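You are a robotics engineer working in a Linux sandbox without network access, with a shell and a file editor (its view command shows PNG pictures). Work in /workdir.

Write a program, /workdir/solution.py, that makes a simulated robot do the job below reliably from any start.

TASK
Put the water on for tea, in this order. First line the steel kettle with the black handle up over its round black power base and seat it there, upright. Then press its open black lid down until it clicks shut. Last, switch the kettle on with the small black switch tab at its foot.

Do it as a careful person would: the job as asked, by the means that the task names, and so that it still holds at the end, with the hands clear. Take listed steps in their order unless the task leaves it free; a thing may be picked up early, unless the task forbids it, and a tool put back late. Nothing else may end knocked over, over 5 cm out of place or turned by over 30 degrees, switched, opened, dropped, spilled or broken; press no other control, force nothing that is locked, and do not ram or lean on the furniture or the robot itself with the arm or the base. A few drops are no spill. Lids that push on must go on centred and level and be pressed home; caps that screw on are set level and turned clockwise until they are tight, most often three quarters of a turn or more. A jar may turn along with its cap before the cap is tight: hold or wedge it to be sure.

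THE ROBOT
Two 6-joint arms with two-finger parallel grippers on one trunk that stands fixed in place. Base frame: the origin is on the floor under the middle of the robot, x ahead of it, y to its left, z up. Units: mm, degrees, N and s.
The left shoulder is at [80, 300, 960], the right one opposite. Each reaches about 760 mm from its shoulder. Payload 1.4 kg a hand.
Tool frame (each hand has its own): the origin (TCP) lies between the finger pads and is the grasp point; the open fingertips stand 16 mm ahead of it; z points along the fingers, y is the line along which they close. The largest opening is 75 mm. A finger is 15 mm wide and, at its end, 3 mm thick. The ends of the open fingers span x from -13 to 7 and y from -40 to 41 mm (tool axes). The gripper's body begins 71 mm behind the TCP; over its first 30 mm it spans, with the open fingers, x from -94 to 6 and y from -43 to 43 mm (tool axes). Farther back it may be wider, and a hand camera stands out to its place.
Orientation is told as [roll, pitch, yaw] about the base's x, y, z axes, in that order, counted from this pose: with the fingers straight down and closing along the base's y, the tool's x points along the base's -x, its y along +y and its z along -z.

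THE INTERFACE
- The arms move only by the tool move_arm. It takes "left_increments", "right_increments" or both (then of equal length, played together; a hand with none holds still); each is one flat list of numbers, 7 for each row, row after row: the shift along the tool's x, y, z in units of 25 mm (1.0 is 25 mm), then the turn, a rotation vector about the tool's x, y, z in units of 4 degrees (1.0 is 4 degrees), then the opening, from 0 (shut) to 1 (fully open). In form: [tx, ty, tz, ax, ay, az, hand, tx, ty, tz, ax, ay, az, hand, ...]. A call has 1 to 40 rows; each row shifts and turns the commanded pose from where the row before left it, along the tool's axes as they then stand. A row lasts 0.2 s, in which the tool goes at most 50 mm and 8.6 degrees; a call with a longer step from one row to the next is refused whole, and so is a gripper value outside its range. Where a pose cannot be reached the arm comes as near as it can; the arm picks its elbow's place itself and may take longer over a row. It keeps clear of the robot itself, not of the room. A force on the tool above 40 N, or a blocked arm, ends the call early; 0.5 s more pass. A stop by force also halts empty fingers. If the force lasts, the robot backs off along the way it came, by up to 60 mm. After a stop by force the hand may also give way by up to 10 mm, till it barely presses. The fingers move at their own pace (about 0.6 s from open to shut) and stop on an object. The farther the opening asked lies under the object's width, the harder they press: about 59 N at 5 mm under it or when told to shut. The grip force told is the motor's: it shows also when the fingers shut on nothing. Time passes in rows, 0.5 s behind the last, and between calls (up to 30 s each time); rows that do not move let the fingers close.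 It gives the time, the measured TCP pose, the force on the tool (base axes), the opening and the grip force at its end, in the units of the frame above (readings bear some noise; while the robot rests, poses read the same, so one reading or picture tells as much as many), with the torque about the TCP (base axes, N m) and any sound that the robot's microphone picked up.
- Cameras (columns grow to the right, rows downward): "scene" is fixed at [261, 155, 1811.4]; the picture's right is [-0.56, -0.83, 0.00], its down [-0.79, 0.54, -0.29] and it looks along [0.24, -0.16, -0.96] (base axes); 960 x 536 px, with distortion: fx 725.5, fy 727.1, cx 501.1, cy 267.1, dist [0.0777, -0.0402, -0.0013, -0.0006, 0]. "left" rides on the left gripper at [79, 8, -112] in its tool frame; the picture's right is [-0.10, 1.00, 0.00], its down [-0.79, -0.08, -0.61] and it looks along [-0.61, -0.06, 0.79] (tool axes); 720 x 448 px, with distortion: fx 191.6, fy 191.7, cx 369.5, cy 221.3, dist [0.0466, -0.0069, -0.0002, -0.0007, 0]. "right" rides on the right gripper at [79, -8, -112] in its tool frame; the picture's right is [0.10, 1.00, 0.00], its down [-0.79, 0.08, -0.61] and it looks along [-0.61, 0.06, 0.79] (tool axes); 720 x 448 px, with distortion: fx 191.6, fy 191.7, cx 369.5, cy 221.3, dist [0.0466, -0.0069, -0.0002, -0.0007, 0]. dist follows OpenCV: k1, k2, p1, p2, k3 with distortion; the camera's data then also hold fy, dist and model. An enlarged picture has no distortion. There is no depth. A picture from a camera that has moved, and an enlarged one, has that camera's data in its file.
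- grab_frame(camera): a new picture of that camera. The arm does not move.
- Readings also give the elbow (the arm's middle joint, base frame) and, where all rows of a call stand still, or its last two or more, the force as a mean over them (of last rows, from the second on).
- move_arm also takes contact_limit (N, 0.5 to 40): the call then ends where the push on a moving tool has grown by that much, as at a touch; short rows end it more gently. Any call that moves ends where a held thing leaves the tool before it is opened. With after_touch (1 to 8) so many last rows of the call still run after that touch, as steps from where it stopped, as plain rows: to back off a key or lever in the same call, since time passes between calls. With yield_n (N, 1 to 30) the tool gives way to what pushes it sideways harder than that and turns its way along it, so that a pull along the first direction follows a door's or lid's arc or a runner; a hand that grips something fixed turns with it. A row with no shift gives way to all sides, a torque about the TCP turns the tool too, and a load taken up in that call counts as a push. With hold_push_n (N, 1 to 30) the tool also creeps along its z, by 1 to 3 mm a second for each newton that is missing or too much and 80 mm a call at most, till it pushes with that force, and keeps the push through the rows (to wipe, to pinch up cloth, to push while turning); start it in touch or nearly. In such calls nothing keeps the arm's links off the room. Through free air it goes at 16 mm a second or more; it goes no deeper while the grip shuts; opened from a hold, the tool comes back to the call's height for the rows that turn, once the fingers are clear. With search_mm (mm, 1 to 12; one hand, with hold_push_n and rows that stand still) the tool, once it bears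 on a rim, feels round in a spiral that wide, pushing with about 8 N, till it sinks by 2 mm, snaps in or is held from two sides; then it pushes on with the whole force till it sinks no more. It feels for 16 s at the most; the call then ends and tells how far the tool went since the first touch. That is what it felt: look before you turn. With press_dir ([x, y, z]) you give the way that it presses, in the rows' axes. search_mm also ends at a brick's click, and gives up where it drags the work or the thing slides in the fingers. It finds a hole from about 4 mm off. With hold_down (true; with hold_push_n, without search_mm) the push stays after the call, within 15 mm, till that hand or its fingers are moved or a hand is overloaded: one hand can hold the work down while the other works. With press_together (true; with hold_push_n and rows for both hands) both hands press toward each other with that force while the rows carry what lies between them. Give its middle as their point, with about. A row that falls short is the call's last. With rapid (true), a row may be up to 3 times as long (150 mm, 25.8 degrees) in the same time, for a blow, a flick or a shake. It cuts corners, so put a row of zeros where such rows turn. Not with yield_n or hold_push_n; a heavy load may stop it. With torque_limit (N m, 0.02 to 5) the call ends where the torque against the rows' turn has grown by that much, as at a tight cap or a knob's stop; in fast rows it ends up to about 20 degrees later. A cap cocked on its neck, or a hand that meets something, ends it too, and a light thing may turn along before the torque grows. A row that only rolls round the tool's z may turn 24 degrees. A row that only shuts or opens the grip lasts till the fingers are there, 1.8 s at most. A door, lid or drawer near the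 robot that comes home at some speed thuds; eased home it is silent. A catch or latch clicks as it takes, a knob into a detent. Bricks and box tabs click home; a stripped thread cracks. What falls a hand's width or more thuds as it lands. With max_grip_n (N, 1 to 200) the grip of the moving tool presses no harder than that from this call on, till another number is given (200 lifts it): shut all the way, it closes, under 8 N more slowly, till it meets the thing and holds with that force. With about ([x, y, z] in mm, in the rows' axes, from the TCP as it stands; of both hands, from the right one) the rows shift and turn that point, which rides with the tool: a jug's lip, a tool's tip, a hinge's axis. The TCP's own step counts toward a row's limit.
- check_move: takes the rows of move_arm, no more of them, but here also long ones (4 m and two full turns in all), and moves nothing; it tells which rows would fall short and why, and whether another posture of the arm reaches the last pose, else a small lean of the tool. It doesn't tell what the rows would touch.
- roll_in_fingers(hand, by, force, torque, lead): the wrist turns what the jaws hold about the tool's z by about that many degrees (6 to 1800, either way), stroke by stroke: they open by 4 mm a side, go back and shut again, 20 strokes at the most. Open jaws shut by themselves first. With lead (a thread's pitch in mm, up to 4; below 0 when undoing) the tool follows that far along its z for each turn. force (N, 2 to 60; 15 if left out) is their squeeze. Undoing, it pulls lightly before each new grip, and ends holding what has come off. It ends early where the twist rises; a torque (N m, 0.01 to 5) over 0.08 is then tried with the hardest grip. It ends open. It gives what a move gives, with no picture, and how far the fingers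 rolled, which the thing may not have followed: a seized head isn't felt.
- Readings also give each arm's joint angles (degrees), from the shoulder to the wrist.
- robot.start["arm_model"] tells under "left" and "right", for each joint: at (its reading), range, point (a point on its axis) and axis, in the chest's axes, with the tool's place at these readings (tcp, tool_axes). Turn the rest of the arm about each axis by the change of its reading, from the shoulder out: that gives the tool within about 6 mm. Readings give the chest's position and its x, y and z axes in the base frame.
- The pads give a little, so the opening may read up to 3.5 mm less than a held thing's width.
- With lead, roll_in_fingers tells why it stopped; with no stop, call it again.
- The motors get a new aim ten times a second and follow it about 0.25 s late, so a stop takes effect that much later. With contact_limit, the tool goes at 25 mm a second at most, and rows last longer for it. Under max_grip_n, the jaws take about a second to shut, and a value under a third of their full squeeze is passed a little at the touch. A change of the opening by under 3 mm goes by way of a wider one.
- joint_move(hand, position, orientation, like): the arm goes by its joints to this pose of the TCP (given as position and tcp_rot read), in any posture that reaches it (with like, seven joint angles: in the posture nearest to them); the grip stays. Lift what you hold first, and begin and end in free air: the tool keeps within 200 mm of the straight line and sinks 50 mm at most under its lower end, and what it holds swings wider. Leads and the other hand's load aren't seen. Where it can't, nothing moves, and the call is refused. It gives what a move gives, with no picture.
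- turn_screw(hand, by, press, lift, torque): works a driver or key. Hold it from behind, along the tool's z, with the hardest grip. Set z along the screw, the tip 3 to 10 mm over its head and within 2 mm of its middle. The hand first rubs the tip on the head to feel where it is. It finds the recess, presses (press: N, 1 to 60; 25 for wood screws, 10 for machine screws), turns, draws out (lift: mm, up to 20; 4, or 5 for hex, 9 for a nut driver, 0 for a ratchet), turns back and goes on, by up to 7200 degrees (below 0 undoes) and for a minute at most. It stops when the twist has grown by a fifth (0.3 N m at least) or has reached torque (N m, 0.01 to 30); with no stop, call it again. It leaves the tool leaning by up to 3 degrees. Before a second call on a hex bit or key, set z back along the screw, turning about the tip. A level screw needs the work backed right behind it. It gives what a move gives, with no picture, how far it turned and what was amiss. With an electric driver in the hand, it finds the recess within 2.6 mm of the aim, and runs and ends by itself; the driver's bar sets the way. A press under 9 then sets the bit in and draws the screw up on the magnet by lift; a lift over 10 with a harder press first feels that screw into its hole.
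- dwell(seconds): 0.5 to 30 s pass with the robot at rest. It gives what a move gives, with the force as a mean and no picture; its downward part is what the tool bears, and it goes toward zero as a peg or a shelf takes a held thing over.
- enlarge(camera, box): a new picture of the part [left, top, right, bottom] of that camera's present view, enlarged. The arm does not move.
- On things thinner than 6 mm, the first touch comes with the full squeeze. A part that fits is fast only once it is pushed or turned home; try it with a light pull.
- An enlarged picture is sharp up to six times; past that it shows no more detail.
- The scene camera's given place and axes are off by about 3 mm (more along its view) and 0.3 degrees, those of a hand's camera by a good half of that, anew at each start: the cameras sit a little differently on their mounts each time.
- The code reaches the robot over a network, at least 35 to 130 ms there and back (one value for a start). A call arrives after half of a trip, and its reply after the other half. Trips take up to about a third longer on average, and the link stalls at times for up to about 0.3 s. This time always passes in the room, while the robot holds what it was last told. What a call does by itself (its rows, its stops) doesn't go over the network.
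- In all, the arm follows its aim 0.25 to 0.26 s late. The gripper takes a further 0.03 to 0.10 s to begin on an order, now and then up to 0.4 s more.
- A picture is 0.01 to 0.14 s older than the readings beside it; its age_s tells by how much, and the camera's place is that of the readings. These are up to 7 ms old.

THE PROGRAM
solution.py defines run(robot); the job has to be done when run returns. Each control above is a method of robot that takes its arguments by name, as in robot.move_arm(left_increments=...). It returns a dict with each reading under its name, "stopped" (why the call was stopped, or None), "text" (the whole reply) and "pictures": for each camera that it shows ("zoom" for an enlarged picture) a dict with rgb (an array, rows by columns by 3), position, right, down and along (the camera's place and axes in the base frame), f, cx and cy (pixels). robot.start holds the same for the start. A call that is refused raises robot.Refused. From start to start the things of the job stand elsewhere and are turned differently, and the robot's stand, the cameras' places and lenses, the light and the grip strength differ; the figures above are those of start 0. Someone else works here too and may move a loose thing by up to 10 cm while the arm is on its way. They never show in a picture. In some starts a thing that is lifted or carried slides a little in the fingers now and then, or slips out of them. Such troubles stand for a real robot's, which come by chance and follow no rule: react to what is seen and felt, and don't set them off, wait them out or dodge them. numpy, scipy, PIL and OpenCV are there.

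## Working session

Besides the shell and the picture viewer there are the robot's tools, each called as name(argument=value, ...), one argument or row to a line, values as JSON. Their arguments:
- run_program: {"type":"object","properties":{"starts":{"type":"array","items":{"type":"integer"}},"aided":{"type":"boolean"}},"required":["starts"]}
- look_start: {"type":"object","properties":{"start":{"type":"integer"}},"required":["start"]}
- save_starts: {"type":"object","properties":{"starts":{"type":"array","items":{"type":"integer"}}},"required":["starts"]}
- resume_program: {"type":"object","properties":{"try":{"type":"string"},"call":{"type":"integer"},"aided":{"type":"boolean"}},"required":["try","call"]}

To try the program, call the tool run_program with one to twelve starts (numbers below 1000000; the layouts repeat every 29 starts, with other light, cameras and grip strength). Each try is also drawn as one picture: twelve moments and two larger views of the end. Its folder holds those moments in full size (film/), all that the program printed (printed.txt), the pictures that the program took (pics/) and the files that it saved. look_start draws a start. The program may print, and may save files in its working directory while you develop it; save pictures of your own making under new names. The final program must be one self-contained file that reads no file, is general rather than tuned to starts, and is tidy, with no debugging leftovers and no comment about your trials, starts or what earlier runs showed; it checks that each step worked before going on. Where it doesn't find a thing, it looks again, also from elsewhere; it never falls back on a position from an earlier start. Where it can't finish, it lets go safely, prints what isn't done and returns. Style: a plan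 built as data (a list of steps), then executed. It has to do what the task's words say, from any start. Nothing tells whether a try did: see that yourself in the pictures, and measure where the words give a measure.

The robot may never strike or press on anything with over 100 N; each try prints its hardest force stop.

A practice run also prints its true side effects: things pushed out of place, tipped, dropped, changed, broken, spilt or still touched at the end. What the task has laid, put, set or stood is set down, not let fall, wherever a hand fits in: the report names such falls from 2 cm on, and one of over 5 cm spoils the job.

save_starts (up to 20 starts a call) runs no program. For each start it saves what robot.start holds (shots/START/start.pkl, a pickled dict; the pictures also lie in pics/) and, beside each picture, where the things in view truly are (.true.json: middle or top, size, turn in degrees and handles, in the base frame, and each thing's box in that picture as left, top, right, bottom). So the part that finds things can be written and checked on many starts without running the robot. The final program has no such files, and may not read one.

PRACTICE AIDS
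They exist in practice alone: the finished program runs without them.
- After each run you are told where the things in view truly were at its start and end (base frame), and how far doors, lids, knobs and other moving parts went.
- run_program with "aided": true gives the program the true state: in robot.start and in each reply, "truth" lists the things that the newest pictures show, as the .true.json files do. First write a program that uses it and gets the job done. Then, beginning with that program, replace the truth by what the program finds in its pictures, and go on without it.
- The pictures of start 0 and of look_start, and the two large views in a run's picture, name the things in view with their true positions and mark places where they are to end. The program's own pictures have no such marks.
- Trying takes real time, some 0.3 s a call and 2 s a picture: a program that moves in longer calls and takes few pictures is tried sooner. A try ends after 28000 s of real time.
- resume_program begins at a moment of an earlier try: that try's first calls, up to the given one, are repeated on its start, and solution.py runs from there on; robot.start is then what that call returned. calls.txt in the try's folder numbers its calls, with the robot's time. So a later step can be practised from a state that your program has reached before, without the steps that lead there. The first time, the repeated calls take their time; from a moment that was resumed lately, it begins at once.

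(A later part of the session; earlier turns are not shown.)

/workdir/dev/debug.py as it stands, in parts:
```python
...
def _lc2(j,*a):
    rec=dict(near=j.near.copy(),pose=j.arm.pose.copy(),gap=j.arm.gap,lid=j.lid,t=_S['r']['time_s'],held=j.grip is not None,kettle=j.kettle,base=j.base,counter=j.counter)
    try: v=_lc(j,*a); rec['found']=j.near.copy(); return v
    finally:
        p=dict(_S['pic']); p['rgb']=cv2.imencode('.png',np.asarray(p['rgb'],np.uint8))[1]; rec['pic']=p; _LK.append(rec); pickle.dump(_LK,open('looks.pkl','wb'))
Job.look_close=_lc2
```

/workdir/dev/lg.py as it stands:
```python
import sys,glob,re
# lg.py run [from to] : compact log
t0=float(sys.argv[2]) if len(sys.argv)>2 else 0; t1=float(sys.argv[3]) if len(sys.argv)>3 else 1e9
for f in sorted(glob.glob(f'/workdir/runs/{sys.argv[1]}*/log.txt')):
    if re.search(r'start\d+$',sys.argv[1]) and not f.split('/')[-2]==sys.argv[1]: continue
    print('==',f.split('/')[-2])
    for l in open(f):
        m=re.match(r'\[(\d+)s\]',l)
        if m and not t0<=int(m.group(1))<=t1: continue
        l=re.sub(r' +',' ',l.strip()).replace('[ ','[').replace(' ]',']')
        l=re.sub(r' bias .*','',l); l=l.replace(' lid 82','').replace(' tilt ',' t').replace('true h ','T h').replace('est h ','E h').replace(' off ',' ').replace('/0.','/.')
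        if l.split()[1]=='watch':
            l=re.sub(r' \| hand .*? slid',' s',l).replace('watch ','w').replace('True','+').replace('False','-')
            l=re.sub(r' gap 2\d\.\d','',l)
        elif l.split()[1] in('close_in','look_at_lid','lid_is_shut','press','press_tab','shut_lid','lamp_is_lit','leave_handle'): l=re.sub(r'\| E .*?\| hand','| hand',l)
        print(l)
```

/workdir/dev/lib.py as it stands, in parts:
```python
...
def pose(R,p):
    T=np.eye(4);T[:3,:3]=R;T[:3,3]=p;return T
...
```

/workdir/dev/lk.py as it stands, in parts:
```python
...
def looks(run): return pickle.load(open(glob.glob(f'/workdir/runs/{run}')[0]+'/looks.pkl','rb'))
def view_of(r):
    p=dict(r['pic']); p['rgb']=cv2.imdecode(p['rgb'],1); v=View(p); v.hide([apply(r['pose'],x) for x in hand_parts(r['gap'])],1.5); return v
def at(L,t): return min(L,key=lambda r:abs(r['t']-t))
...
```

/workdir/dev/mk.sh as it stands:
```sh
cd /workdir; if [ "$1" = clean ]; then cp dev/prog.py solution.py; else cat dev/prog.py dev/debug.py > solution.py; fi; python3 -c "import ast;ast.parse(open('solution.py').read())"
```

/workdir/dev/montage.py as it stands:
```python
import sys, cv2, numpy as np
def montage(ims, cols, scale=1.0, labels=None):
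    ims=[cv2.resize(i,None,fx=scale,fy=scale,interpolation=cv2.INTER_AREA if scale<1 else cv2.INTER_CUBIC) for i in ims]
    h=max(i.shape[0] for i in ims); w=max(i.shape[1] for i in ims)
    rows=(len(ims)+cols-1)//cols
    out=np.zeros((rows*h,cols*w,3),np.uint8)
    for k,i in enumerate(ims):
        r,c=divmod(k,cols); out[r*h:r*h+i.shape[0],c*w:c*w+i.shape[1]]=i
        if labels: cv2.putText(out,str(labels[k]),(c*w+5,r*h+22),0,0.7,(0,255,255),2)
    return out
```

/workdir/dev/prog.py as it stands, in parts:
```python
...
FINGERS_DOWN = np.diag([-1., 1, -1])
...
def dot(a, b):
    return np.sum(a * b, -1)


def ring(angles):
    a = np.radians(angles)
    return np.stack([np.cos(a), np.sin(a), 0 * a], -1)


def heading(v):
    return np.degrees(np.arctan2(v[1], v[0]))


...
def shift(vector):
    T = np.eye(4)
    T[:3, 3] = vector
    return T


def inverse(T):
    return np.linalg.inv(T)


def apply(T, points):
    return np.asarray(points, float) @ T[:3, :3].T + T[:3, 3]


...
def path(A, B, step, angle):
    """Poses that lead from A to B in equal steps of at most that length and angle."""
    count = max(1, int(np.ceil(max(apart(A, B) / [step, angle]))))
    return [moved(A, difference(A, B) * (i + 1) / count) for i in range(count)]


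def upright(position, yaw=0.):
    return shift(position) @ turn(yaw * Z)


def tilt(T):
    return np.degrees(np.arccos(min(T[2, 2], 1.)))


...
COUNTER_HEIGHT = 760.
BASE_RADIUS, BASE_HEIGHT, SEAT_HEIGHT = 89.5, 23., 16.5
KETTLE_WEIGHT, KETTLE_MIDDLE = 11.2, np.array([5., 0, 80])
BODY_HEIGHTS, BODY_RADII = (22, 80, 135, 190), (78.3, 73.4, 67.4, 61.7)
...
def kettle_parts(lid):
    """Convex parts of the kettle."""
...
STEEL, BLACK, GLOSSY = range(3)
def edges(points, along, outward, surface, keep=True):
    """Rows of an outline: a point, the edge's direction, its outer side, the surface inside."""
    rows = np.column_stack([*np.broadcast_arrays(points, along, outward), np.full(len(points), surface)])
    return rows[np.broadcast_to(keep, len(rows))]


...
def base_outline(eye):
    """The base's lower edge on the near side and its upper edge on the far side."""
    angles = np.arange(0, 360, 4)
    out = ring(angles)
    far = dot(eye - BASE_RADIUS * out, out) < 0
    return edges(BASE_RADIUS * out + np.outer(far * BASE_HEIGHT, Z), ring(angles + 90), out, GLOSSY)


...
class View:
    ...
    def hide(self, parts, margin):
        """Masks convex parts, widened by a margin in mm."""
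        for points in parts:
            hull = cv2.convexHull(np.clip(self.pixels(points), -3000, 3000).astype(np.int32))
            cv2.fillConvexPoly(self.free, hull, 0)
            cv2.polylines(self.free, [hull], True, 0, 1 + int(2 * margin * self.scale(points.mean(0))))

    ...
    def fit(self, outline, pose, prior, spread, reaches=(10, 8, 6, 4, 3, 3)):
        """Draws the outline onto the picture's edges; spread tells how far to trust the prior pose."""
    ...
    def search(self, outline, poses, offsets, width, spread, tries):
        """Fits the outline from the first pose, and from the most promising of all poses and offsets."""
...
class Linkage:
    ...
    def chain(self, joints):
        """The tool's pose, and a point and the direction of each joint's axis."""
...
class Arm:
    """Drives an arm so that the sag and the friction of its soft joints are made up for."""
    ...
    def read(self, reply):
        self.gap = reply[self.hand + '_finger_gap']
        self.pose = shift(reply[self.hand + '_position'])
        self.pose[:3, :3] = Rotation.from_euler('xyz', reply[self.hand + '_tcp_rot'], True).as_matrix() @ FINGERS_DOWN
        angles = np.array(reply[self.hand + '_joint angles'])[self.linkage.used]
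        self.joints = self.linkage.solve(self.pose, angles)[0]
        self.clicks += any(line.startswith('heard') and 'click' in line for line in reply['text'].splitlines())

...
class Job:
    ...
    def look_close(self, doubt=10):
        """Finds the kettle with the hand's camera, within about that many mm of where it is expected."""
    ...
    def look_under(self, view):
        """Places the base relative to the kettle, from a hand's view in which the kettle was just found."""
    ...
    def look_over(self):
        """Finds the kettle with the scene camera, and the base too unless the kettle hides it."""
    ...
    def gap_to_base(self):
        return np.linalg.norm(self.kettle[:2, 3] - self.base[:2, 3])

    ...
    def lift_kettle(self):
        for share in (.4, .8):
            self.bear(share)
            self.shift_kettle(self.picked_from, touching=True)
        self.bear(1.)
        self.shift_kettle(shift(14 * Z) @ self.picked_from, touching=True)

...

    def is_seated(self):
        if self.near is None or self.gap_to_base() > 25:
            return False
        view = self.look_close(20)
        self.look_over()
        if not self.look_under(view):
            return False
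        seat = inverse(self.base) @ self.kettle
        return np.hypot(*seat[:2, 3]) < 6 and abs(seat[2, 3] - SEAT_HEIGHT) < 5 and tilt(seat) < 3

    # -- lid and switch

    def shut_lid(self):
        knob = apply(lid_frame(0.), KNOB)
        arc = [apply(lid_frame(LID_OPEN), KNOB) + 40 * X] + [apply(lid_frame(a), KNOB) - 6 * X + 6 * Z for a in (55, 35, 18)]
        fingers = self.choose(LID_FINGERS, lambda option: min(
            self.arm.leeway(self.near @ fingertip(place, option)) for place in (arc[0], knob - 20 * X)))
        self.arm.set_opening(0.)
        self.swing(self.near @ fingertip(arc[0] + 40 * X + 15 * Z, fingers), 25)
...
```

View /workdir/view/mp.png

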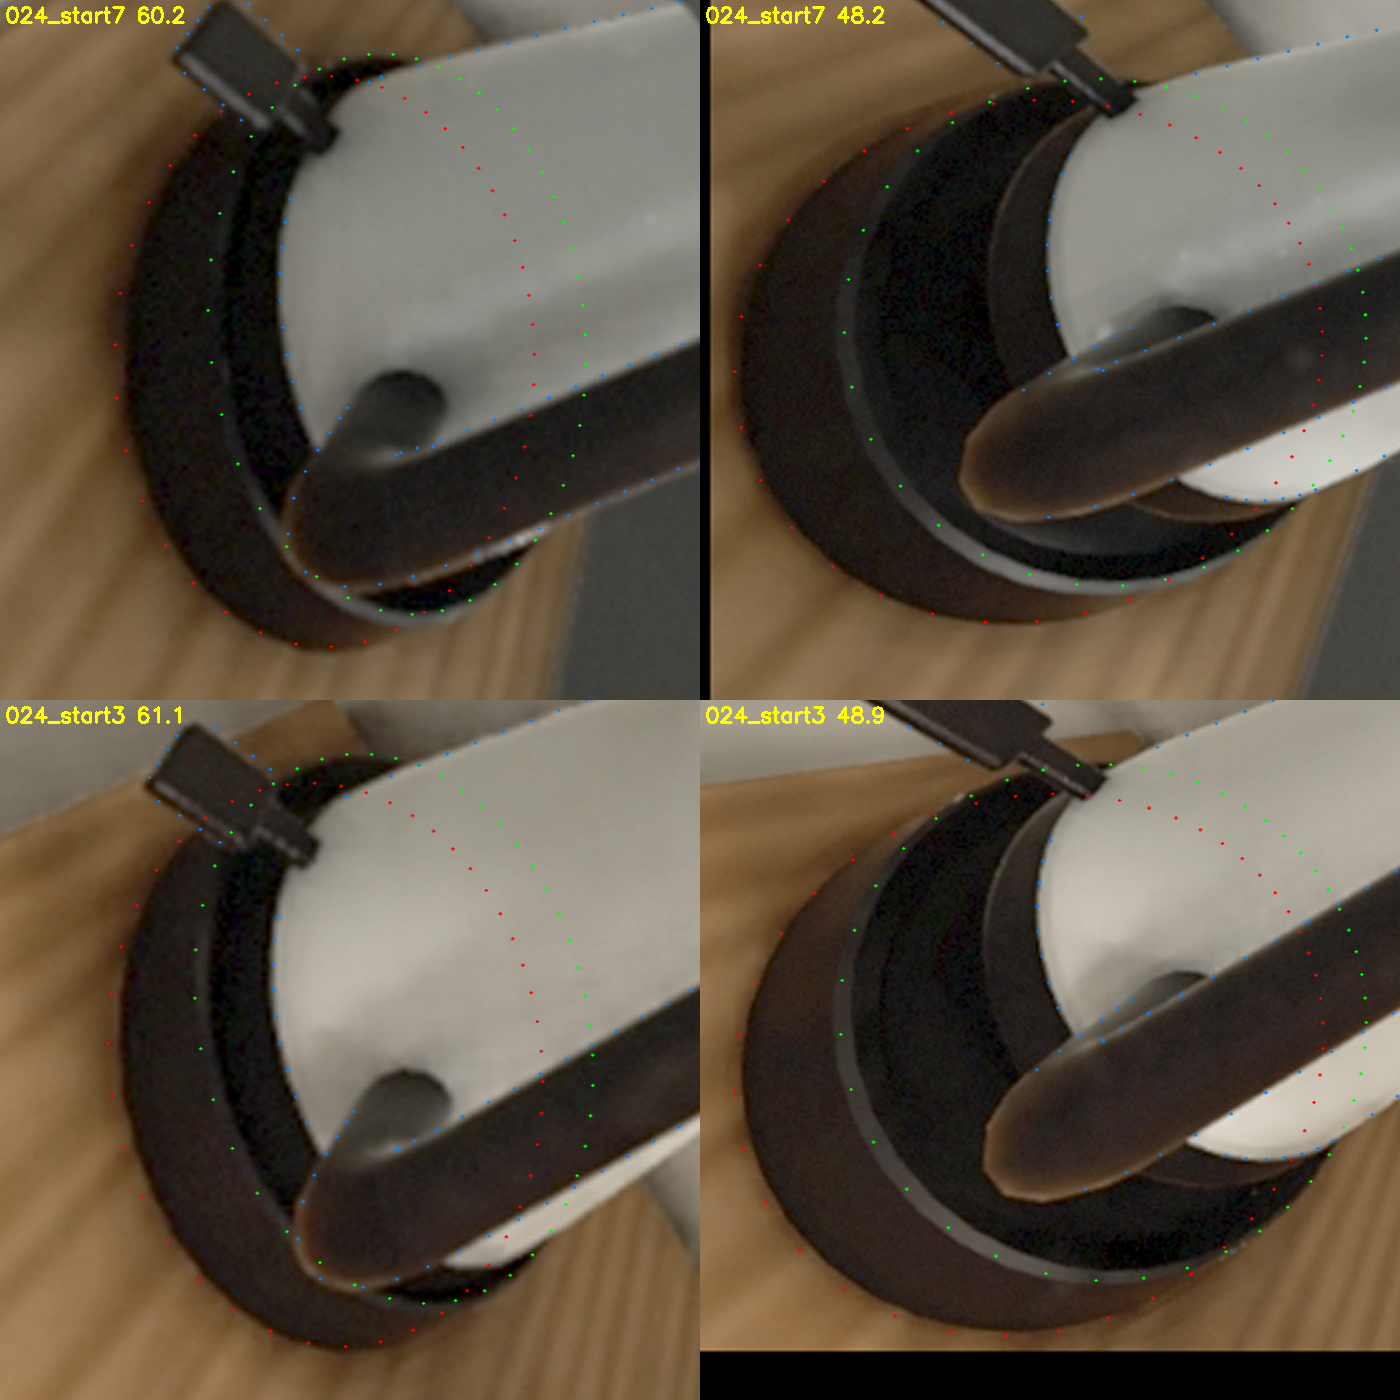

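```bash
cd /workdir; cat > dev/cb.py <<'E'
from lk import *
import re,prog
data=[]
for run in sorted(glob.glob('/workdir/runs/024*')):
    L=looks(run.split('/')[-1])
    for l in open(run+'/log.txt'):
        m=re.match(r'\[(\d+)s\] (watch True|is_seated).*true h (\S+) tilt (\S+) off \[(.*?)\]',l)
        if not m: continue
        t=float(m.group(1)); r=at(L,t-.2); 
        if 'found' not in r or abs(r['t']-t)>.9: continue
        h=float(m.group(3)); h=16.3 if h==16 else h
        off=np.array(m.group(5).split(),float); v=view_of(r); K=r['found']; v.hide([apply(K,p) for p in kettle_parts(82.)],2)
        if m.group(2)=='is_seated': Kw=upright(r['kettle'][:3,3],heading(r['kettle'][:3,0]))
        else: Kw=r['kettle']
        if float(m.group(4))>1.2: continue
        B=K@inverse(Kw)@shift(Kw[:3,3]-[*off,h]); data.append((run[-7:],m.group(2)[0],v,K,B))
print(len(data))
def mk(r0,z0,r1,z1):
    def o(eye):
        a=np.arange(0,360,4); out=ring(a); far=dot(eye-89.5*out,out)<0
        return edges(np.where(far,r1,r0)[:,None]*out+np.outer(np.where(far,z1,z0),Z),ring(a+90),out,GLOSSY)
    return o
for sz in (3,.3):
  for par in ((89.5,0,89.5,23),(89.5,2,89.5,23),(89.5,3,89.5,23),(90.5,3,90.5,23),(90.5,4,90.5,23),(88.5,0,89.5,23),(89.5,2,89.5,25)):
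    E={}
    for n,kind,v,K,B in data:
        f=v.fit(mk(*par),B,B,[20,20,sz,1,1,.01]); E.setdefault(n[-2:]+kind,[]).append(np.r_[K[:3,:3].T@(f.pose[:3,3]-B[:3,3]),f.count])
    print(sz,par,' '.join(f'{k}{np.mean(e,0)}' for k,e in E.items()).replace('  ',' '))
E
cd dev; python3 cb.py
```

```text
20
3 (89.5, 0, 89.5, 23) 12w[ 0.8 -0.6 2.1 29. ] 12i[ 0.6 -0.6 1.5 46. ] t3w[ 1.2 -0.1 2. 31.3] t3i[ 3.3 0.6 2.2 42. ] t7w[ 1.4 0.  1.3 31.2] t7i[ 2.3 0.5 1.4 39.2]
3 (89.5, 2, 89.5, 23) 12w[ 1.4 -0.6 1.3 29.5] 12i[ 1.6 -0.8 1. 46. ] t3w[ 2. -0.1 1.4 31.7] t3i[ 3.9 0.3 1.5 41. ] t7w[ 2.2 0.1 0.9 30.9] t7i[ 3.2 0.1 0.7 38.4]
3 (89.5, 3, 89.5, 23) 12w[ 1.7 -0.5 0.9 29.5] 12i[ 2.1 -0.9 0.8 46. ] t3w[ 2.3 -0.1 1.1 32. ] t3i[ 4.5 0.1 1.2 42. ] t7w[ 2.5 0.  0.6 30.5] t7i[ 3.7 -0.1 0.4 39.4]
3 (90.5, 3, 90.5, 23) 12w[-0.6 -0.3 -0.4 30. ] 12i[-0.9 -0.2 -1. 46. ] t3w[ 0.4 0.1 0. 32. ] t3i[ 1.5 0.8 -0.7 42. ] t7w[ 0.4 0.3 -0.7 30.8] t7i[ 0.9 0.7 -1.2 39.2]
3 (90.5, 4, 90.5, 23) 12w[-0.2 -0.3 -0.7 30. ] 12i[-0.3 -0.4 -1.2 46. ] t3w[ 0.7 0.1 -0.2 32.7] t3i[ 2.1 0.7 -0.8 43. ] t7w[ 0.8 0.2 -0.9 30.8] t7i[ 1.4 0.5 -1.5 39.4]
3 (88.5, 0, 89.5, 23) 12w[ 2.6 -1.  2.7 29.5] 12i[ 1.9 -0.9 1.4 46. ] t3w[ 1.7 -0.7 1.5 30. ] t3i[ 4.  0.5 1.9 41. ] t7w[ 2.7 -0.3 1.4 30.6] t7i[ 3.8 0.2 1.4 38.8]
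3 (89.5, 2, 89.5, 25) 12w[ 1.2 -0.7 0.9 29. ] 12i[ 0.8 -0.7 -0.1 46. ] t3w[ 1.6 -0.1 0.6 32.3] t3i[ 3.5 0.5 0.7 42. ] t7w[ 1.8 -0. -0. 31.2] t7i[ 2.7 0.4 -0.1 39.2]
0.3 (89.5, 0, 89.5, 23) 12w[-0.1 -0.4 0.1 30. ] 12i[-0.3 -0.2 0.1 45. ] t3w[-0.1 0.  0. 30.7] t3i[ 1.5 1.1 -0. 41. ] t7w[ 0.9 0.4 0.1 31.2] t7i[ 1.5 0.7 0.1 37.8]
0.3 (89.5, 2, 89.5, 23) 12w[ 0.8 -0.5 0. 29.5] 12i[ 1.1 -0.6 0.1 45. ] t3w[ 1.3 0.1 -0. 31.7] t3i[ 3.1 0.5 -0.1 43. ] t7w[ 1.8 0.3 0.1 31.5] t7i[ 2.8 0.2 0.1 38.6]
0.3 (89.5, 3, 89.5, 23) 12w[ 1.3 -0.5 0. 29.5] 12i[ 1.7 -0.8 0. 45. ] t3w[ 1.8 0.1 -0.1 32. ] t3i[ 3.7 0.3 -0.1 42. ] t7w[ 2.3 0.2 0.1 30.5] t7i[ 3.5 -0.  0.1 39.2]
0.3 (90.5, 3, 90.5, 23) 12w[-0.4 -0.4 0. 29.5] 12i[-0.2 -0.6 0. 46. ] t3w[ 0.3 0.1 -0. 32. ] t3i[ 1.8 0.8 -0.1 42. ] t7w[ 0.8 0. -0. 30. ] t7i[ 1.8 0.3 0. 39.4]
0.3 (90.5, 4, 90.5, 23) 12w[ 0.1 -0.4 0. 30. ] 12i[ 0.5 -0.8 -0. 46. ] t3w[ 0.7 0. -0.1 32.7] t3i[ 2.5 0.6 -0.2 43. ] t7w[ 1.2 -0.1 -0. 29.5] t7i[ 2.5 -0.1 -0. 39. ]
0.3 (88.5, 0, 89.5, 23) 12w[ 1.2 -0.7 0.1 30. ] 12i[ 1. -0.6 0.1 46. ] t3w[ 1.2 -0.3 -0. 30.3] t3i[ 2.4 1. -0.1 39. ] t7w[ 2.2 0.1 0.1 30. ] t7i[ 2.8 0.4 0.1 37.8]
0.3 (89.5, 2, 89.5, 25) 12w[ 0.8 -0.6 0. 29. ] 12i[ 0.9 -0.7 0. 46. ] t3w[ 1.3 -0.1 -0. 32. ] t3i[ 3.  0.7 -0.1 42. ] t7w[ 1.8 -0.  0. 31.5] t7i[ 2.7 0.4 0.1 39. ]
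```

```bash
cd /workdir; cat > dev/ed.py <<'E'
class Ed:
    def __init__(s,p='/workdir/dev/prog.py'): s.p=p; s.s=open(p).read()
    def rep(s,a,b):
        assert s.s.count(a)==1,(s.s.count(a),a)
        s.s=s.s.replace(a,b)
    def between(s,a,b,new):
        i=s.s.index(a); j=s.s.index(b,i); s.s=s.s[:i]+new+s.s[j:]
    def save(s): open(s.p,'w').write(s.s)
E
python3 - <<'E'
import sys; sys.path.insert(0,'dev')
from ed import Ed
e=Ed()
e.rep("= 89.5, 23., 16.5","= 90.3, 23., 16.5")
e.rep("np.outer(far * BASE_HEIGHT, Z)","np.outer(np.where(far, BASE_HEIGHT, 2.), Z)")
e.rep("KETTLE_MIDDLE = 11.2,","KETTLE_MIDDLE = 11.,")
e.rep("shift(14 * Z) @ self.picked_from","shift(22 * Z) @ self.picked_from")
e.between("    def is_seated(self):","    # -- lid and switch",'''    def is_seated(self):
        """A kettle that stands level and near the middle of the base is down in its recess."""
        if self.near is None or self.gap_to_base() > 25:
            return False
        view = self.look_close(20)
        self.look_over()
        if tilt(self.kettle) > 1.6 or abs(self.kettle[2, 3] - self.counter - SEAT_HEIGHT) > 9:
            return False
        self.kettle = upright([*self.kettle[:2, 3], self.counter + SEAT_HEIGHT], heading(self.kettle[:3, 0]))
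        return self.look_under(view) and self.gap_to_base() < 7.5

''')
e.save()
d=Ed('/workdir/dev/debug.py')
d.rep("counter=j.counter)","counter=j.counter)")
d.rep("        p=dict(_S['pic']);","        rec['T']=dict(_S['T']); p=dict(_S['pic']);")
d.save()
E
cat > dev/sm.py <<'E'
import sys,glob,re,numpy as np
# sm.py run : one line for each start
for f in sorted(glob.glob(f'/workdir/runs/{sys.argv[1]}*/log.txt')):
    L=open(f).read().split('\n'); K=[(int(a),float(b)) for l in L for a,b in re.findall(r'K(\d+)/(\S+)',l)]
    W=[l for l in L if ' watch ' in l]; H=[float(m.group(1)) for l in W for m in [re.search(r'true h (\S+)',l) or re.search(r'est h (\S+)',l)] if m]
    seat=[re.sub(r' +',' ',re.sub(r'.*is_seated (\w+).*?\| (true h \S+ tilt \S+ off \[.*?\])?.*(est h .*?\]).*',r'\1 \2 \3',l)) for l in L if 'is_seated' in l]
    g=[re.search(r'grasp (\S+)',l).group(1) for l in L if 'grasp [' in l]
    sl=[np.array(m.group(1).split(),float) for l in W for m in [re.search(r'slid \[(.*?)\]',l)] if m]
    print(f.split('/')[-2],'grasp',*g,'watches',len(W),'maxh',max(H or [0]),'slid',np.abs(sl).max() if sl else '-','minK',min(k for k,_ in K),min(s for _,s in K),'clicks',sum('click' in l for l in L),'stops',sum('stopped' in l and 'reply' in l for l in L),'trouble',sum('TROUBLE' in l for l in L),'|',' ; '.join(seat),L[-2])
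E
sh dev/mk.sh; python3 dev/sm.py 024 | cut -c1-250
```

```text
024_start12 grasp [1] watches 11 maxh 46.0 slid 3.0 minK 51 0.75 clicks 2 stops 0 trouble 0 | True true h 16 tilt 0.2 off [-1. 0.2] est h 15 tilt 0.3/0.6 off [-0.2 0.1] [102s] real 165 cpu 26
024_start3 grasp [1] watches 10 maxh 50.0 slid 2.9 minK 66 0.89 clicks 2 stops 0 trouble 0 | True true h 16 tilt 0.1 off [ 0. -5.9] est h 15 tilt 0.5/1.0 off [ 0.9 -3.7] [106s] real 164 cpu 25
024_start7 grasp [0] [0] [0] [0] [0] watches 21 maxh 50.0 slid 3.7 minK 74 0.76 clicks 2 stops 0 trouble 0 | False true h 16 tilt 0.2 off [-3.4 0.3] est h 11 tilt 0.5/0.6 off [1.4 1.6] ; False true h 16 tilt 0.2 off [-4.7 0.2] est h 10 tilt 0.6/0.6 o
```

run_program(
  starts=[0,2,4,5,6,8],
  aided=true,
)

```text
start 0: the program ran to its end; ended at 113 s after 107 calls; force stops 0; side effects: none; picture: runs/025_start0/film.png
truly, at the start (base frame, mm): kettle middle [522.0, -43.0, 858.0], turned -135.0 degrees; kettle base top [627.0, 175.0, 777.0], turned -145.0 degrees; kettle lid middle [507.0, -58.0, 1016.0], turned to 81.8 degrees (shut 0.0, open 82.0); kettle switch middle [436.0, 9.0, 782.0], turned to 0.0 degrees (shut 0.0, open 14.0); kettle base middle [627.0, 175.0, 771.0], turned -55.0 degrees; gym card middle [639.0, -173.0, 761.0], turned -130.0 degrees; library card middle [692.0, -226.0, 761.0], turned -135.0 degrees; old drive middle [764.0, -283.0, 765.0], turned -50.0 degrees; card shredder power button middle [787.0, -146.0, 930.0], slid to -0.0 (shut 0.0, open 2.0)
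truly, at the end (base frame, mm): kettle middle [603.0, 157.0, 874.0], turned -147.0 degrees; kettle lid middle [627.0, 172.0, 975.0], turned to -0.0 degrees (shut 0.0, open 82.0); kettle switch middle [531.0, 224.0, 789.0], turned to 14.0 degrees (shut 0.0, open 14.0); gym card middle [639.0, -173.0, 761.0], turned -130.0 degrees; kettle base middle [627.0, 175.0, 771.0], turned -55.0 degrees; library card middle [692.0, -226.0, 761.0], turned -135.0 degrees; old drive middle [764.0, -283.0, 765.0], turned -50.0 degrees; card shredder power button middle [787.0, -146.0, 930.0], slid to -0.0 (shut 0.0, open 2.0)
truly, parts that move: kettle lid turns from 0 (shut) to 82 (open) degrees: 81.8 at the start, -0 to 82 on the way, -0 at the end; kettle switch turns from 0 (shut) to 14 (open) degrees: 0 at the start, 0 to 14 on the way, 14 at the end; card shredder power button slides from 0 (shut) to 2 (open) mm: -0 at the start, -0 to -0 on the way, -0 at the end; drive dock erase button slides from 0 (shut) to 2 (open) mm: -0 at the start, -0 to -0 on the way, -0 at the end
The kettle is on its base, shut and switched on.

start 2: the program ran to its end; ended at 111 s after 104 calls; force stops 0; side effects: none; picture: runs/025_start2/film.png
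truly, at the start (base frame, mm): kettle middle [516.0, -70.0, 858.0], turned -176.0 degrees; kettle base top [709.0, 127.0, 777.0], turned -25.0 degrees; kettle lid middle [494.0, -72.0, 1016.0], turned to 81.8 degrees (shut 0.0, open 82.0); kettle switch middle [485.0, 25.0, 782.0], turned to 0.0 degrees (shut 0.0, open 14.0); gym card middle [676.0, -208.0, 761.0], turned -130.0 degrees; library card middle [729.0, -261.0, 761.0], turned -135.0 degrees; kettle base middle [709.0, 127.0, 771.0], turned 65.0 degrees; old drive middle [799.0, -389.0, 765.0], turned -50.0 degrees; card shredder power button middle [822.0, -252.0, 930.0], slid to -0.0 (shut 0.0, open 2.0)
truly, at the end (base frame, mm): kettle middle [683.0, 110.0, 874.0], turned -149.0 degrees; kettle lid middle [707.0, 124.0, 975.0], turned to -0.0 degrees (shut 0.0, open 82.0); kettle switch middle [614.0, 180.0, 789.0], turned to 14.0 degrees (shut 0.0, open 14.0); gym card middle [676.0, -208.0, 761.0], turned -130.0 degrees; kettle base middle [709.0, 127.0, 771.0], turned 65.0 degrees; library card middle [729.0, -261.0, 761.0], turned -135.0 degrees; old drive middle [799.0, -389.0, 765.0], turned -50.0 degrees; card shredder power button middle [822.0, -252.0, 930.0], slid to -0.0 (shut 0.0, open 2.0)
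truly, parts that move: kettle lid turns from 0 (shut) to 82 (open) degrees: 81.8 at the start, -0 to 82 on the way, -0 at the end; kettle switch turns from 0 (shut) to 14 (open) degrees: 0 at the start, 0 to 14 on the way, 14 at the end; card shredder power button slides from 0 (shut) to 2 (open) mm: -0 at the start, -0 to -0 on the way, -0 at the end
The kettle is on its base, shut and switched on.

start 4: the program ran to its end; ended at 102 s after 101 calls; force stops 0; side effects: none; picture: runs/025_start4/film.png
truly, at the start (base frame, mm): kettle middle [486.0, -35.0, 858.0], turned -167.0 degrees; kettle base top [706.0, 142.0, 777.0], turned 51.0 degrees; kettle lid middle [465.0, -41.0, 1016.0], turned to 81.8 degrees (shut 0.0, open 82.0); kettle switch middle [440.0, 53.0, 782.0], turned to 0.0 degrees (shut 0.0, open 14.0); gym card middle [651.0, -162.0, 761.0], turned -130.0 degrees; library card middle [704.0, -215.0, 761.0], turned -135.0 degrees; kettle base middle [706.0, 142.0, 771.0], turned 141.0 degrees; old drive middle [764.0, -354.0, 765.0], turned -50.0 degrees; card shredder power button middle [787.0, -217.0, 930.0], slid to -0.0 (shut 0.0, open 2.0); card shredder middle [799.0, -120.0, 860.0], turned -45.0 degrees
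truly, at the end (base frame, mm): kettle middle [680.0, 125.0, 874.0], turned -148.0 degrees; kettle lid middle [704.0, 139.0, 975.0], turned to -0.0 degrees (shut 0.0, open 82.0); kettle switch middle [609.0, 193.0, 789.0], turned to 14.0 degrees (shut 0.0, open 14.0); gym card middle [651.0, -162.0, 761.0], turned -130.0 degrees; kettle base middle [706.0, 142.0, 771.0], turned 141.0 degrees; library card middle [704.0, -215.0, 761.0], turned -135.0 degrees; old drive middle [764.0, -354.0, 765.0], turned -50.0 degrees; card shredder power button middle [787.0, -217.0, 930.0], slid to -0.0 (shut 0.0, open 2.0); card shredder middle [799.0, -120.0, 860.0], turned -45.0 degrees
truly, parts that move: kettle lid turns from 0 (shut) to 82 (open) degrees: 81.8 at the start, -0 to 81.9 on the way, -0 at the end; kettle switch turns from 0 (shut) to 14 (open) degrees: 0 at the start, 0 to 14 on the way, 14 at the end; card shredder power button slides from 0 (shut) to 2 (open) mm: -0 at the start, -0 to -0 on the way, -0 at the end
The kettle is on its base, shut and switched on.

start 5: the program ran to its end; ended at 120 s after 119 calls; force stops 0; side effects: none; picture: runs/025_start5/film.png
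truly, at the start (base frame, mm): kettle middle [587.0, 16.0, 858.0], turned -138.0 degrees; kettle base top [720.0, 215.0, 777.0], turned -139.0 degrees; kettle lid middle [571.0, 1.0, 1016.0], turned to 81.8 degrees (shut 0.0, open 82.0); kettle switch middle [504.0, 72.0, 782.0], turned to 0.0 degrees (shut 0.0, open 14.0); kettle base middle [720.0, 215.0, 771.0], turned -49.0 degrees; gym card middle [701.0, -112.0, 761.0], turned -130.0 degrees; library card middle [754.0, -165.0, 761.0], turned -135.0 degrees
truly, at the end (base frame, mm): kettle middle [695.0, 196.0, 874.0], turned -142.0 degrees; kettle lid middle [718.0, 212.0, 975.0], turned to -0.0 degrees (shut 0.0, open 82.0); kettle switch middle [618.0, 256.0, 789.0], turned to 14.0 degrees (shut 0.0, open 14.0); kettle base middle [720.0, 215.0, 771.0], turned -49.0 degrees; gym card middle [701.0, -112.0, 761.0], turned -130.0 degrees; library card middle [754.0, -165.0, 761.0], turned -135.0 degrees
truly, parts that move: kettle lid turns from 0 (shut) to 82 (open) degrees: 81.8 at the start, 0 to 81.9 on the way, -0 at the end; kettle switch turns from 0 (shut) to 14 (open) degrees: 0 at the start, 0 to 14 on the way, 14 at the end; card shredder power button slides from 0 (shut) to 2 (open) mm: -0 at the start, -0 to -0 on the way, -0 at the end
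The kettle is on its base, shut and switched on.

start 6: the program ran to its end; ended at 111 s after 109 calls; force stops 0; side effects: none; picture: runs/025_start6/film.png
truly, at the start (base frame, mm): kettle middle [509.0, -57.0, 858.0], turned -135.0 degrees; kettle base top [727.0, 113.0, 777.0], turned -133.0 degrees; kettle lid middle [494.0, -73.0, 1016.0], turned to 81.8 degrees (shut 0.0, open 82.0); kettle switch middle [424.0, -6.0, 782.0], turned to 0.0 degrees (shut 0.0, open 14.0); gym card middle [626.0, -187.0, 761.0], turned -130.0 degrees; library card middle [680.0, -240.0, 761.0], turned -135.0 degrees; old drive middle [764.0, -354.0, 765.0], turned -50.0 degrees; kettle base middle [727.0, 113.0, 771.0], turned -43.0 degrees; card shredder power button middle [787.0, -217.0, 930.0], slid to -0.0 (shut 0.0, open 2.0); card shredder middle [799.0, -120.0, 860.0], turned -45.0 degrees
truly, at the end (base frame, mm): kettle middle [701.0, 98.0, 874.0], turned -149.0 degrees; kettle lid middle [725.0, 112.0, 975.0], turned to -0.0 degrees (shut 0.0, open 82.0); kettle switch middle [631.0, 167.0, 789.0], turned to 14.0 degrees (shut 0.0, open 14.0); gym card middle [626.0, -187.0, 761.0], turned -130.0 degrees; library card middle [680.0, -240.0, 761.0], turned -135.0 degrees; kettle base middle [727.0, 113.0, 771.0], turned -43.0 degrees; old drive middle [764.0, -354.0, 765.0], turned -50.0 degrees; card shredder power button middle [787.0, -217.0, 930.0], slid to -0.0 (shut 0.0, open 2.0); card shredder middle [799.0, -120.0, 860.0], turned -45.0 degrees
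truly, parts that move: kettle lid turns from 0 (shut) to 82 (open) degrees: 81.8 at the start, -0 to 81.9 on the way, -0 at the end; kettle switch turns from 0 (shut) to 14 (open) degrees: 0 at the start, 0 to 14 on the way, 14 at the end; card shredder power button slides from 0 (shut) to 2 (open) mm: -0 at the start, -0 to -0 on the way, -0 at the end
The kettle is on its base, shut and switched on.

start 8: the program ran to its end; ended at 329 s after 105 calls; force stops 0; side effects: kettle tipped; spilled 237 ml or g; kettle was dropped, not set down; something was spilt; picture: runs/025_start8/film.png
truly, at the start (base frame, mm): kettle middle [555.0, -76.0, 858.0], turned -135.0 degrees; kettle base top [723.0, 160.0, 777.0], turned 48.0 degrees; kettle lid middle [540.0, -92.0, 1016.0], turned to 81.8 degrees (shut 0.0, open 82.0); kettle switch middle [469.0, -25.0, 782.0], turned to 0.0 degrees (shut 0.0, open 14.0); gym card middle [672.0, -206.0, 761.0], turned -130.0 degrees; library card middle [725.0, -259.0, 761.0], turned -135.0 degrees; kettle base middle [723.0, 160.0, 771.0], turned 138.0 degrees; old drive middle [799.0, -318.0, 765.0], turned -50.0 degrees; card shredder power button middle [822.0, -182.0, 930.0], slid to -0.0 (shut 0.0, open 2.0)
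truly, at the end (base frame, mm): kettle middle [385.0, -214.0, 84.0], turned 10.0 degrees; kettle base top [723.0, 160.0, 777.0], turned 48.0 degrees; kettle lid middle [385.0, -316.0, 61.0], turned to -0.0 degrees (shut 0.0, open 82.0); kettle switch middle [431.0, -117.0, 19.0], turned to 0.0 degrees (shut 0.0, open 14.0); gym card middle [672.0, -206.0, 761.0], turned -130.0 degrees; library card middle [725.0, -259.0, 761.0], turned -135.0 degrees; old drive middle [799.0, -318.0, 765.0], turned -50.0 degrees; card shredder power button middle [822.0, -182.0, 930.0], slid to -0.0 (shut 0.0, open 2.0)
truly, parts that move: kettle lid turns from 0 (shut) to 82 (open) degrees: 81.8 at the start, -0 to 81.9 on the way, -0 at the end; kettle switch turns from 0 (shut) to 14 (open) degrees: 0 at the start, 0 to 0 on the way, 0 at the end; card shredder power button slides from 0 (shut) to 2 (open) mm: -0 at the start, -0 to -0 on the way, -0 at the end; drive dock erase button slides from 0 (shut) to 2 (open) mm: -0 at the start, -0 to -0 on the way, -0 at the end
While trying to seat the kettle on its base: the arm cannot go there: it found no way there; nothing moved.
While trying to let go: the arm cannot go there: it found no way there; nothing moved.
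While trying to seat the kettle on its base: stopped (left hand): the held thing left the tool; the commanded pose is now the measured one.
While trying to seat the kettle on its base: the kettle was not found.
While trying to seat the kettle on its base: the kettle was not found.
While trying to seat the kettle on its base: the kettle was not found.
While trying to seat the kettle on its base: the kettle was not found.
Not done: seat the kettle on its base; press the lid shut; switch the kettle on.
```

```bash
cd /workdir; python3 dev/sm.py 025 | cut -c1-250;  python3 dev/lg.py 025_start8 0 100; tail -22 runs/025_start8/joints.txt | awk '$3<-1{printf "%s %s %s | q",$1,$2,$3; for(i=16;i<22;i++)printf " %.0f",$i; printf " | aim"; for(i=10;i<16;i++)printf " %.0f",$i; print ""}';awk '$3<-1{printf "%s %s %s | q",$1,$2,$3; for(i=16;i<22;i++)printf " %.0f",$i; printf " | aim"; for(i=10;i<16;i++)printf " %.0f",$i; print ""}' runs/025_start8/joints.txt
```

```text
025_start0 grasp [0] watches 10 maxh 37.0 slid 3.9 minK 71 0.85 clicks 2 stops 0 trouble 0 | True true h 16 tilt 0.1 off [ 2.6 -0.8] est h 17 tilt 0.0/0.8 off [3. 1.1] [113s] real 241 cpu 29
025_start2 grasp [0] watches 11 maxh 43.0 slid 3.1 minK 68 0.86 clicks 2 stops 0 trouble 0 | True true h 16 tilt 0.0 off [ 1.1 -0.8] est h 17 tilt 0.0/0.4 off [0.7 0.6] [111s] real 234 cpu 30
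025_start4 grasp [1] watches 11 maxh 43.0 slid 2.1 minK 63 0.86 clicks 2 stops 0 trouble 0 | True true h 16 tilt 0.2 off [ 0.9 -0.3] est h 17 tilt 0.0/0.4 off [ 0.2 -0.7] [102s] real 216 cpu 32
025_start5 grasp [0] watches 11 maxh 45.0 slid 2.8 minK 65 0.86 clicks 1 stops 0 trouble 0 | True true h 16 tilt 0.1 off [ 1.1 -0.6] est h 17 tilt 0.0/0.4 off [0.9 1. ] [120s] real 252 cpu 33
025_start6 grasp [0] watches 11 maxh 41.0 slid 3.8 minK 65 0.87 clicks 2 stops 0 trouble 0 | True true h 16 tilt 0.1 off [0.8 1.5] est h 17 tilt 0.0/0.7 off [1.8 1.7] [111s] real 236 cpu 30
025_start8 grasp [0] watches 0 maxh 0 slid - minK 52 0.43 clicks 1 stops 1 trouble 13 | False true h -0 tilt 0.2 off [-148.1 -214.1] est h 2 tilt 1.5/0.0 off [-146.5 -211.2] ; False true h -681 tilt 95.9 off [-388.1 -284.4] est h -0 tilt 0.7/0.0 off 
== 025_start8
[0s] survey K125/1.00 B84/.93 | T h-0 t0.1 [-146. -213.6] | E h-0 t0.6/.0 [-147.6 -215.]
[17s] survey B86/.96 | T h-0 t0.1 [-146. -213.6] | E h1 t0.7/.0 [-147.6 -214.5]
[20s] approach_handle | T h-0 t0.1 [-146. -213.6] | E h1 t0.7/.0 [-147.6 -214.5] grasp [0] q [62. 34. 110. -32. 152. 98.]
[26s] close_in K105/.95 K104/.95 | T h-0 t0.1 [-146. -213.6] | hand [134.1 -38. 191.3]
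[28s] close_in K100/.96 | T h-0 t0.1 [-146. -213.6] | hand [108.5 -15. 184.1]
[30s] close_in K96/.96 | T h-0 t0.1 [-146. -214.6] | hand [97.1 -1. 181.6]
[32s] take_handle K88/.97 | T h0 t0.3 [-147.8 -213.3] | E h1 t0.7/.0 [-147.6 -214.5] | hand [92.3 -4.1 179.2] slid [-1.8 1.6 -3.7] gap 26.2
[32s] lift_kettle TROUBLE the arm cannot go there: it found no way there; nothing moved | T h0 t0.3 [-147.8 -213.3] | E h1 t0.7/.0 [-147.6 -214.5] | hand [92.3 -4.1 179.2] slid [-1.8 1.6 -3.7] gap 26.2
[38s] set_down TROUBLE the arm cannot go there: it found no way there; nothing moved | T h-0 t0.2 [-148.1 -214.1] | E h2 t1.5/.0 [-146.5 -211.2] | hand [91.1 -3.2 179.4] slid [-1.8 1.6 -3.7] gap 25.9
[38s] let_go TROUBLE the arm cannot go there: it found no way there; nothing moved | T h-0 t0.2 [-148.1 -214.1] | E h2 t1.5/.0 [-146.5 -211.2] | hand [91.1 -3.2 179.4] slid [-1.8 1.6 -3.7] gap 25.9
[38s] is_seated False | T h-0 t0.2 [-148.1 -214.1] | E h2 t1.5/.0 [-146.5 -211.2] | hand [91.1 -3.2 179.4] slid [-1.8 1.6 -3.7] gap 25.9
[39s] survey K52/.78 B82/.91 | T h0 t0.2 [-221. -219.7] | E h-0 t0.7/.0 [-221.3 -220.7] | hand [143. -73. 182.4] slid [-1.8 1.6 -3.7] gap 25.8
[74s] reply ['heard: thud', 'stopped (left hand): the held thing left the tool; the commanded pose is now the measured one']
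[74s] survey TROUBLE stopped (left hand): the held thing left the tool; the commanded pose is now the measured one K70/.48 | T h-611 t112.2 [-482.9 -262.2] lid 2 | E h-0 t0.7/.0 [-221.3 -220.7] | hand [113.4 -223.1 466.1] slid [-1.8 1.6 -3.7] gap 0.2
[74s] approach_handle TROUBLE stopped (left hand): the held thing left the tool; the commanded pose is now the measured one | T h-611 t112.2 [-482.9 -262.2] lid 2 | E h-0 t0.7/.0 [-221.3 -220.7] | hand [113.4 -223.1 466.1] slid [-1.8 1.6 -3.7] gap 0.2
[74s] reply ['heard: click']
[74s] let_go | T h-681 t95.9 [-388.1 -284.4] lid -0 | E h-0 t0.7/.0 [-221.3 -220.7] | hand [113. -223. 466.2]
[74s] is_seated False | T h-681 t95.9 [-388.1 -284.4] lid -0 | E h-0 t0.7/.0 [-221.3 -220.7] | hand [113. -223. 466.2]
j 32.5 -4.4 | q 54 44 93 -28 146 94 | aim 54 42 91 -32 147 94
j 33.8 -4.4 | q 54 44 92 -28 146 93 | aim 54 41 91 -30 146 95
j 34.6 -4.4 | q 54 44 93 -28 146 93 | aim 54 43 91 -31 146 95
j 35.4 -4.4 | q 54 44 92 -28 146 93 | aim 54 43 91 -30 146 96
j 36.2 -7.7 | q 54 44 92 -28 146 93 | aim 54 41 91 -34 147 95
j 37.1 -3.8 | q 54 44 92 -28 146 93 | aim 54 43 92 -30 146 95
```

View /workdir/runs/025_start8/film.png

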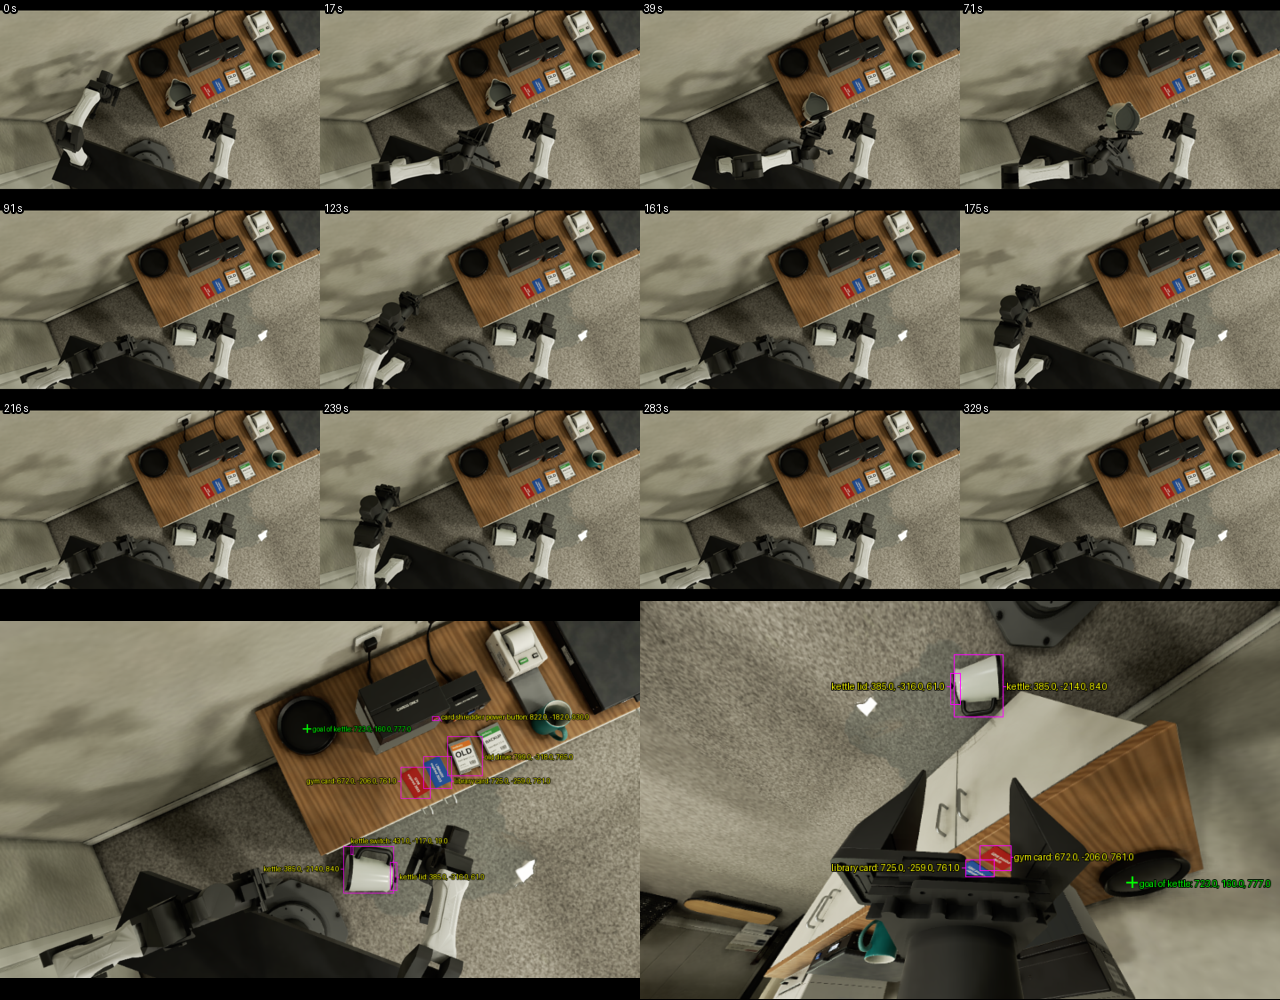

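```bash
cd /workdir; sed -n 14,36p runs/025_start8/calls.txt | tr '\n' ';'; grep -n "" runs/025_start8/joints.txt | sed -n 9,22p | awk '{printf "%s %s %s | q",$1,$2,$3; for(i=16;i<22;i++)printf " %.1f",$i; printf " | aim"; for(i=10;i<16;i++)printf " %.1f",$i; print ""}'
```

```text
14 25.3 s move_arm;15 26.1 s move_arm;16 26.2 s grab_frame;17 27.6 s move_arm;18 28.3 s move_arm;19 28.6 s grab_frame;20 30.4 s move_arm;21 30.5 s grab_frame;22 32.5 s move_arm;23 32.6 s grab_frame;24 33.8 s joint_move;25 34.6 s joint_move;26 35.4 s joint_move;27 36.2 s joint_move;28 37.1 s joint_move;29 37.9 s joint_move;30 39.4 s move_arm;31 39.5 s grab_frame;32 54.3 s joint_move;33 55.3 s joint_move;34 56.3 s joint_move;35 56.4 s grab_frame;36 71.3 s joint_move;9:l 24.5 0.0 | q 59.9 37.1 102.1 -28.8 151.0 98.9 | aim 59.6 37.8 101.5 -28.0 150.6 99.5
10:l 25.3 0.0 | q 59.9 37.4 102.1 -28.5 150.9 99.2 | aim 59.8 38.1 101.6 -27.8 150.7 99.7
11:l 26.1 0.0 | q 59.9 37.5 102.1 -28.4 151.0 99.2 | aim 59.7 38.1 101.7 -27.9 150.7 99.5
12:l 27.6 0.0 | q 56.1 41.2 97.3 -29.2 147.1 97.0 | aim 56.0 42.0 96.7 -29.3 146.8 97.0
13:l 28.3 0.0 | q 56.2 41.3 97.4 -29.4 147.1 97.0 | aim 56.3 42.0 96.9 -29.0 147.1 97.3
14:l 30.4 0.0 | q 54.5 44.1 93.5 -29.4 145.7 96.0 | aim 54.3 44.8 92.9 -28.9 145.1 95.8
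15:j 32.5 -4.4 | q 54.3 44.2 92.7 -28.0 145.7 94.0 | aim 54.2 42.5 91.3 -32.1 147.1 93.7
16:j 33.8 -4.4 | q 54.0 44.1 92.4 -27.8 145.9 92.9 | aim 53.7 41.4 90.6 -30.4 146.4 94.9
17:j 34.6 -4.4 | q 54.0 44.1 92.5 -28.0 145.8 92.9 | aim 53.9 42.6 91.3 -30.7 146.3 95.2
18:j 35.4 -4.4 | q 54.0 44.1 92.4 -27.7 145.8 93.0 | aim 53.8 43.1 91.4 -30.4 145.9 96.2
19:j 36.2 -7.7 | q 54.1 44.0 92.4 -27.8 146.1 93.1 | aim 53.9 41.2 90.6 -33.9 147.4 95.5
20:j 37.1 -3.8 | q 54.0 44.2 92.3 -27.7 145.8 93.0 | aim 53.9 43.1 91.8 -30.3 146.2 95.3
21:j 37.9 -0.0 | q 54.1 44.3 92.3 -27.5 145.7 93.0 | aim 53.9 44.2 93.0 -26.8 145.0 95.1
22:j 37.9 -0.0 | q 54.1 44.3 92.3 -27.5 145.7 93.0 | aim 54.1 44.3 92.3 -27.5 145.7 93.0
```

```bash
cd /workdir; cat dev/prog.py > solution.py; cat >> solution.py <<'E'

def run(robot):
    np.set_printoptions(precision=1,suppress=True)
    import pickle
    st=robot.start; robot.start=dict(pickle.load(open('/workdir/shots/8/start.pkl','rb')))
    a=Arm(robot,'left'); a.read(robot.dwell(seconds=.5))
    def t(q,like=True):
        q=np.array(q,float); c=a.linkage.chain(q)[0]
        ang=Rotation.from_matrix(c[:3,:3]@FINGERS_DOWN).as_euler('xyz',True); L=np.zeros(7); L[a.linkage.used]=q
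        try: a.read(robot.joint_move(hand='left',position=c[:3,3].tolist(),orientation=ang.tolist(),**({'like':L.tolist()} if like else {}))); print(q,ang,'ok',a.joints)
        except robot.Refused as e: print(q,ang,like,str(e)[:18])
    q=np.array([54.2,42.5,91.3,-32.1,147.1,93.7])
    t(q);t(q);t(q,False)
    for k in range(6):
        for s in (-1,1): t(q+s*np.eye(6)[k]*(.3 if k<3 else 1.5))
    t(q)
E
```

```text
(no output)
```

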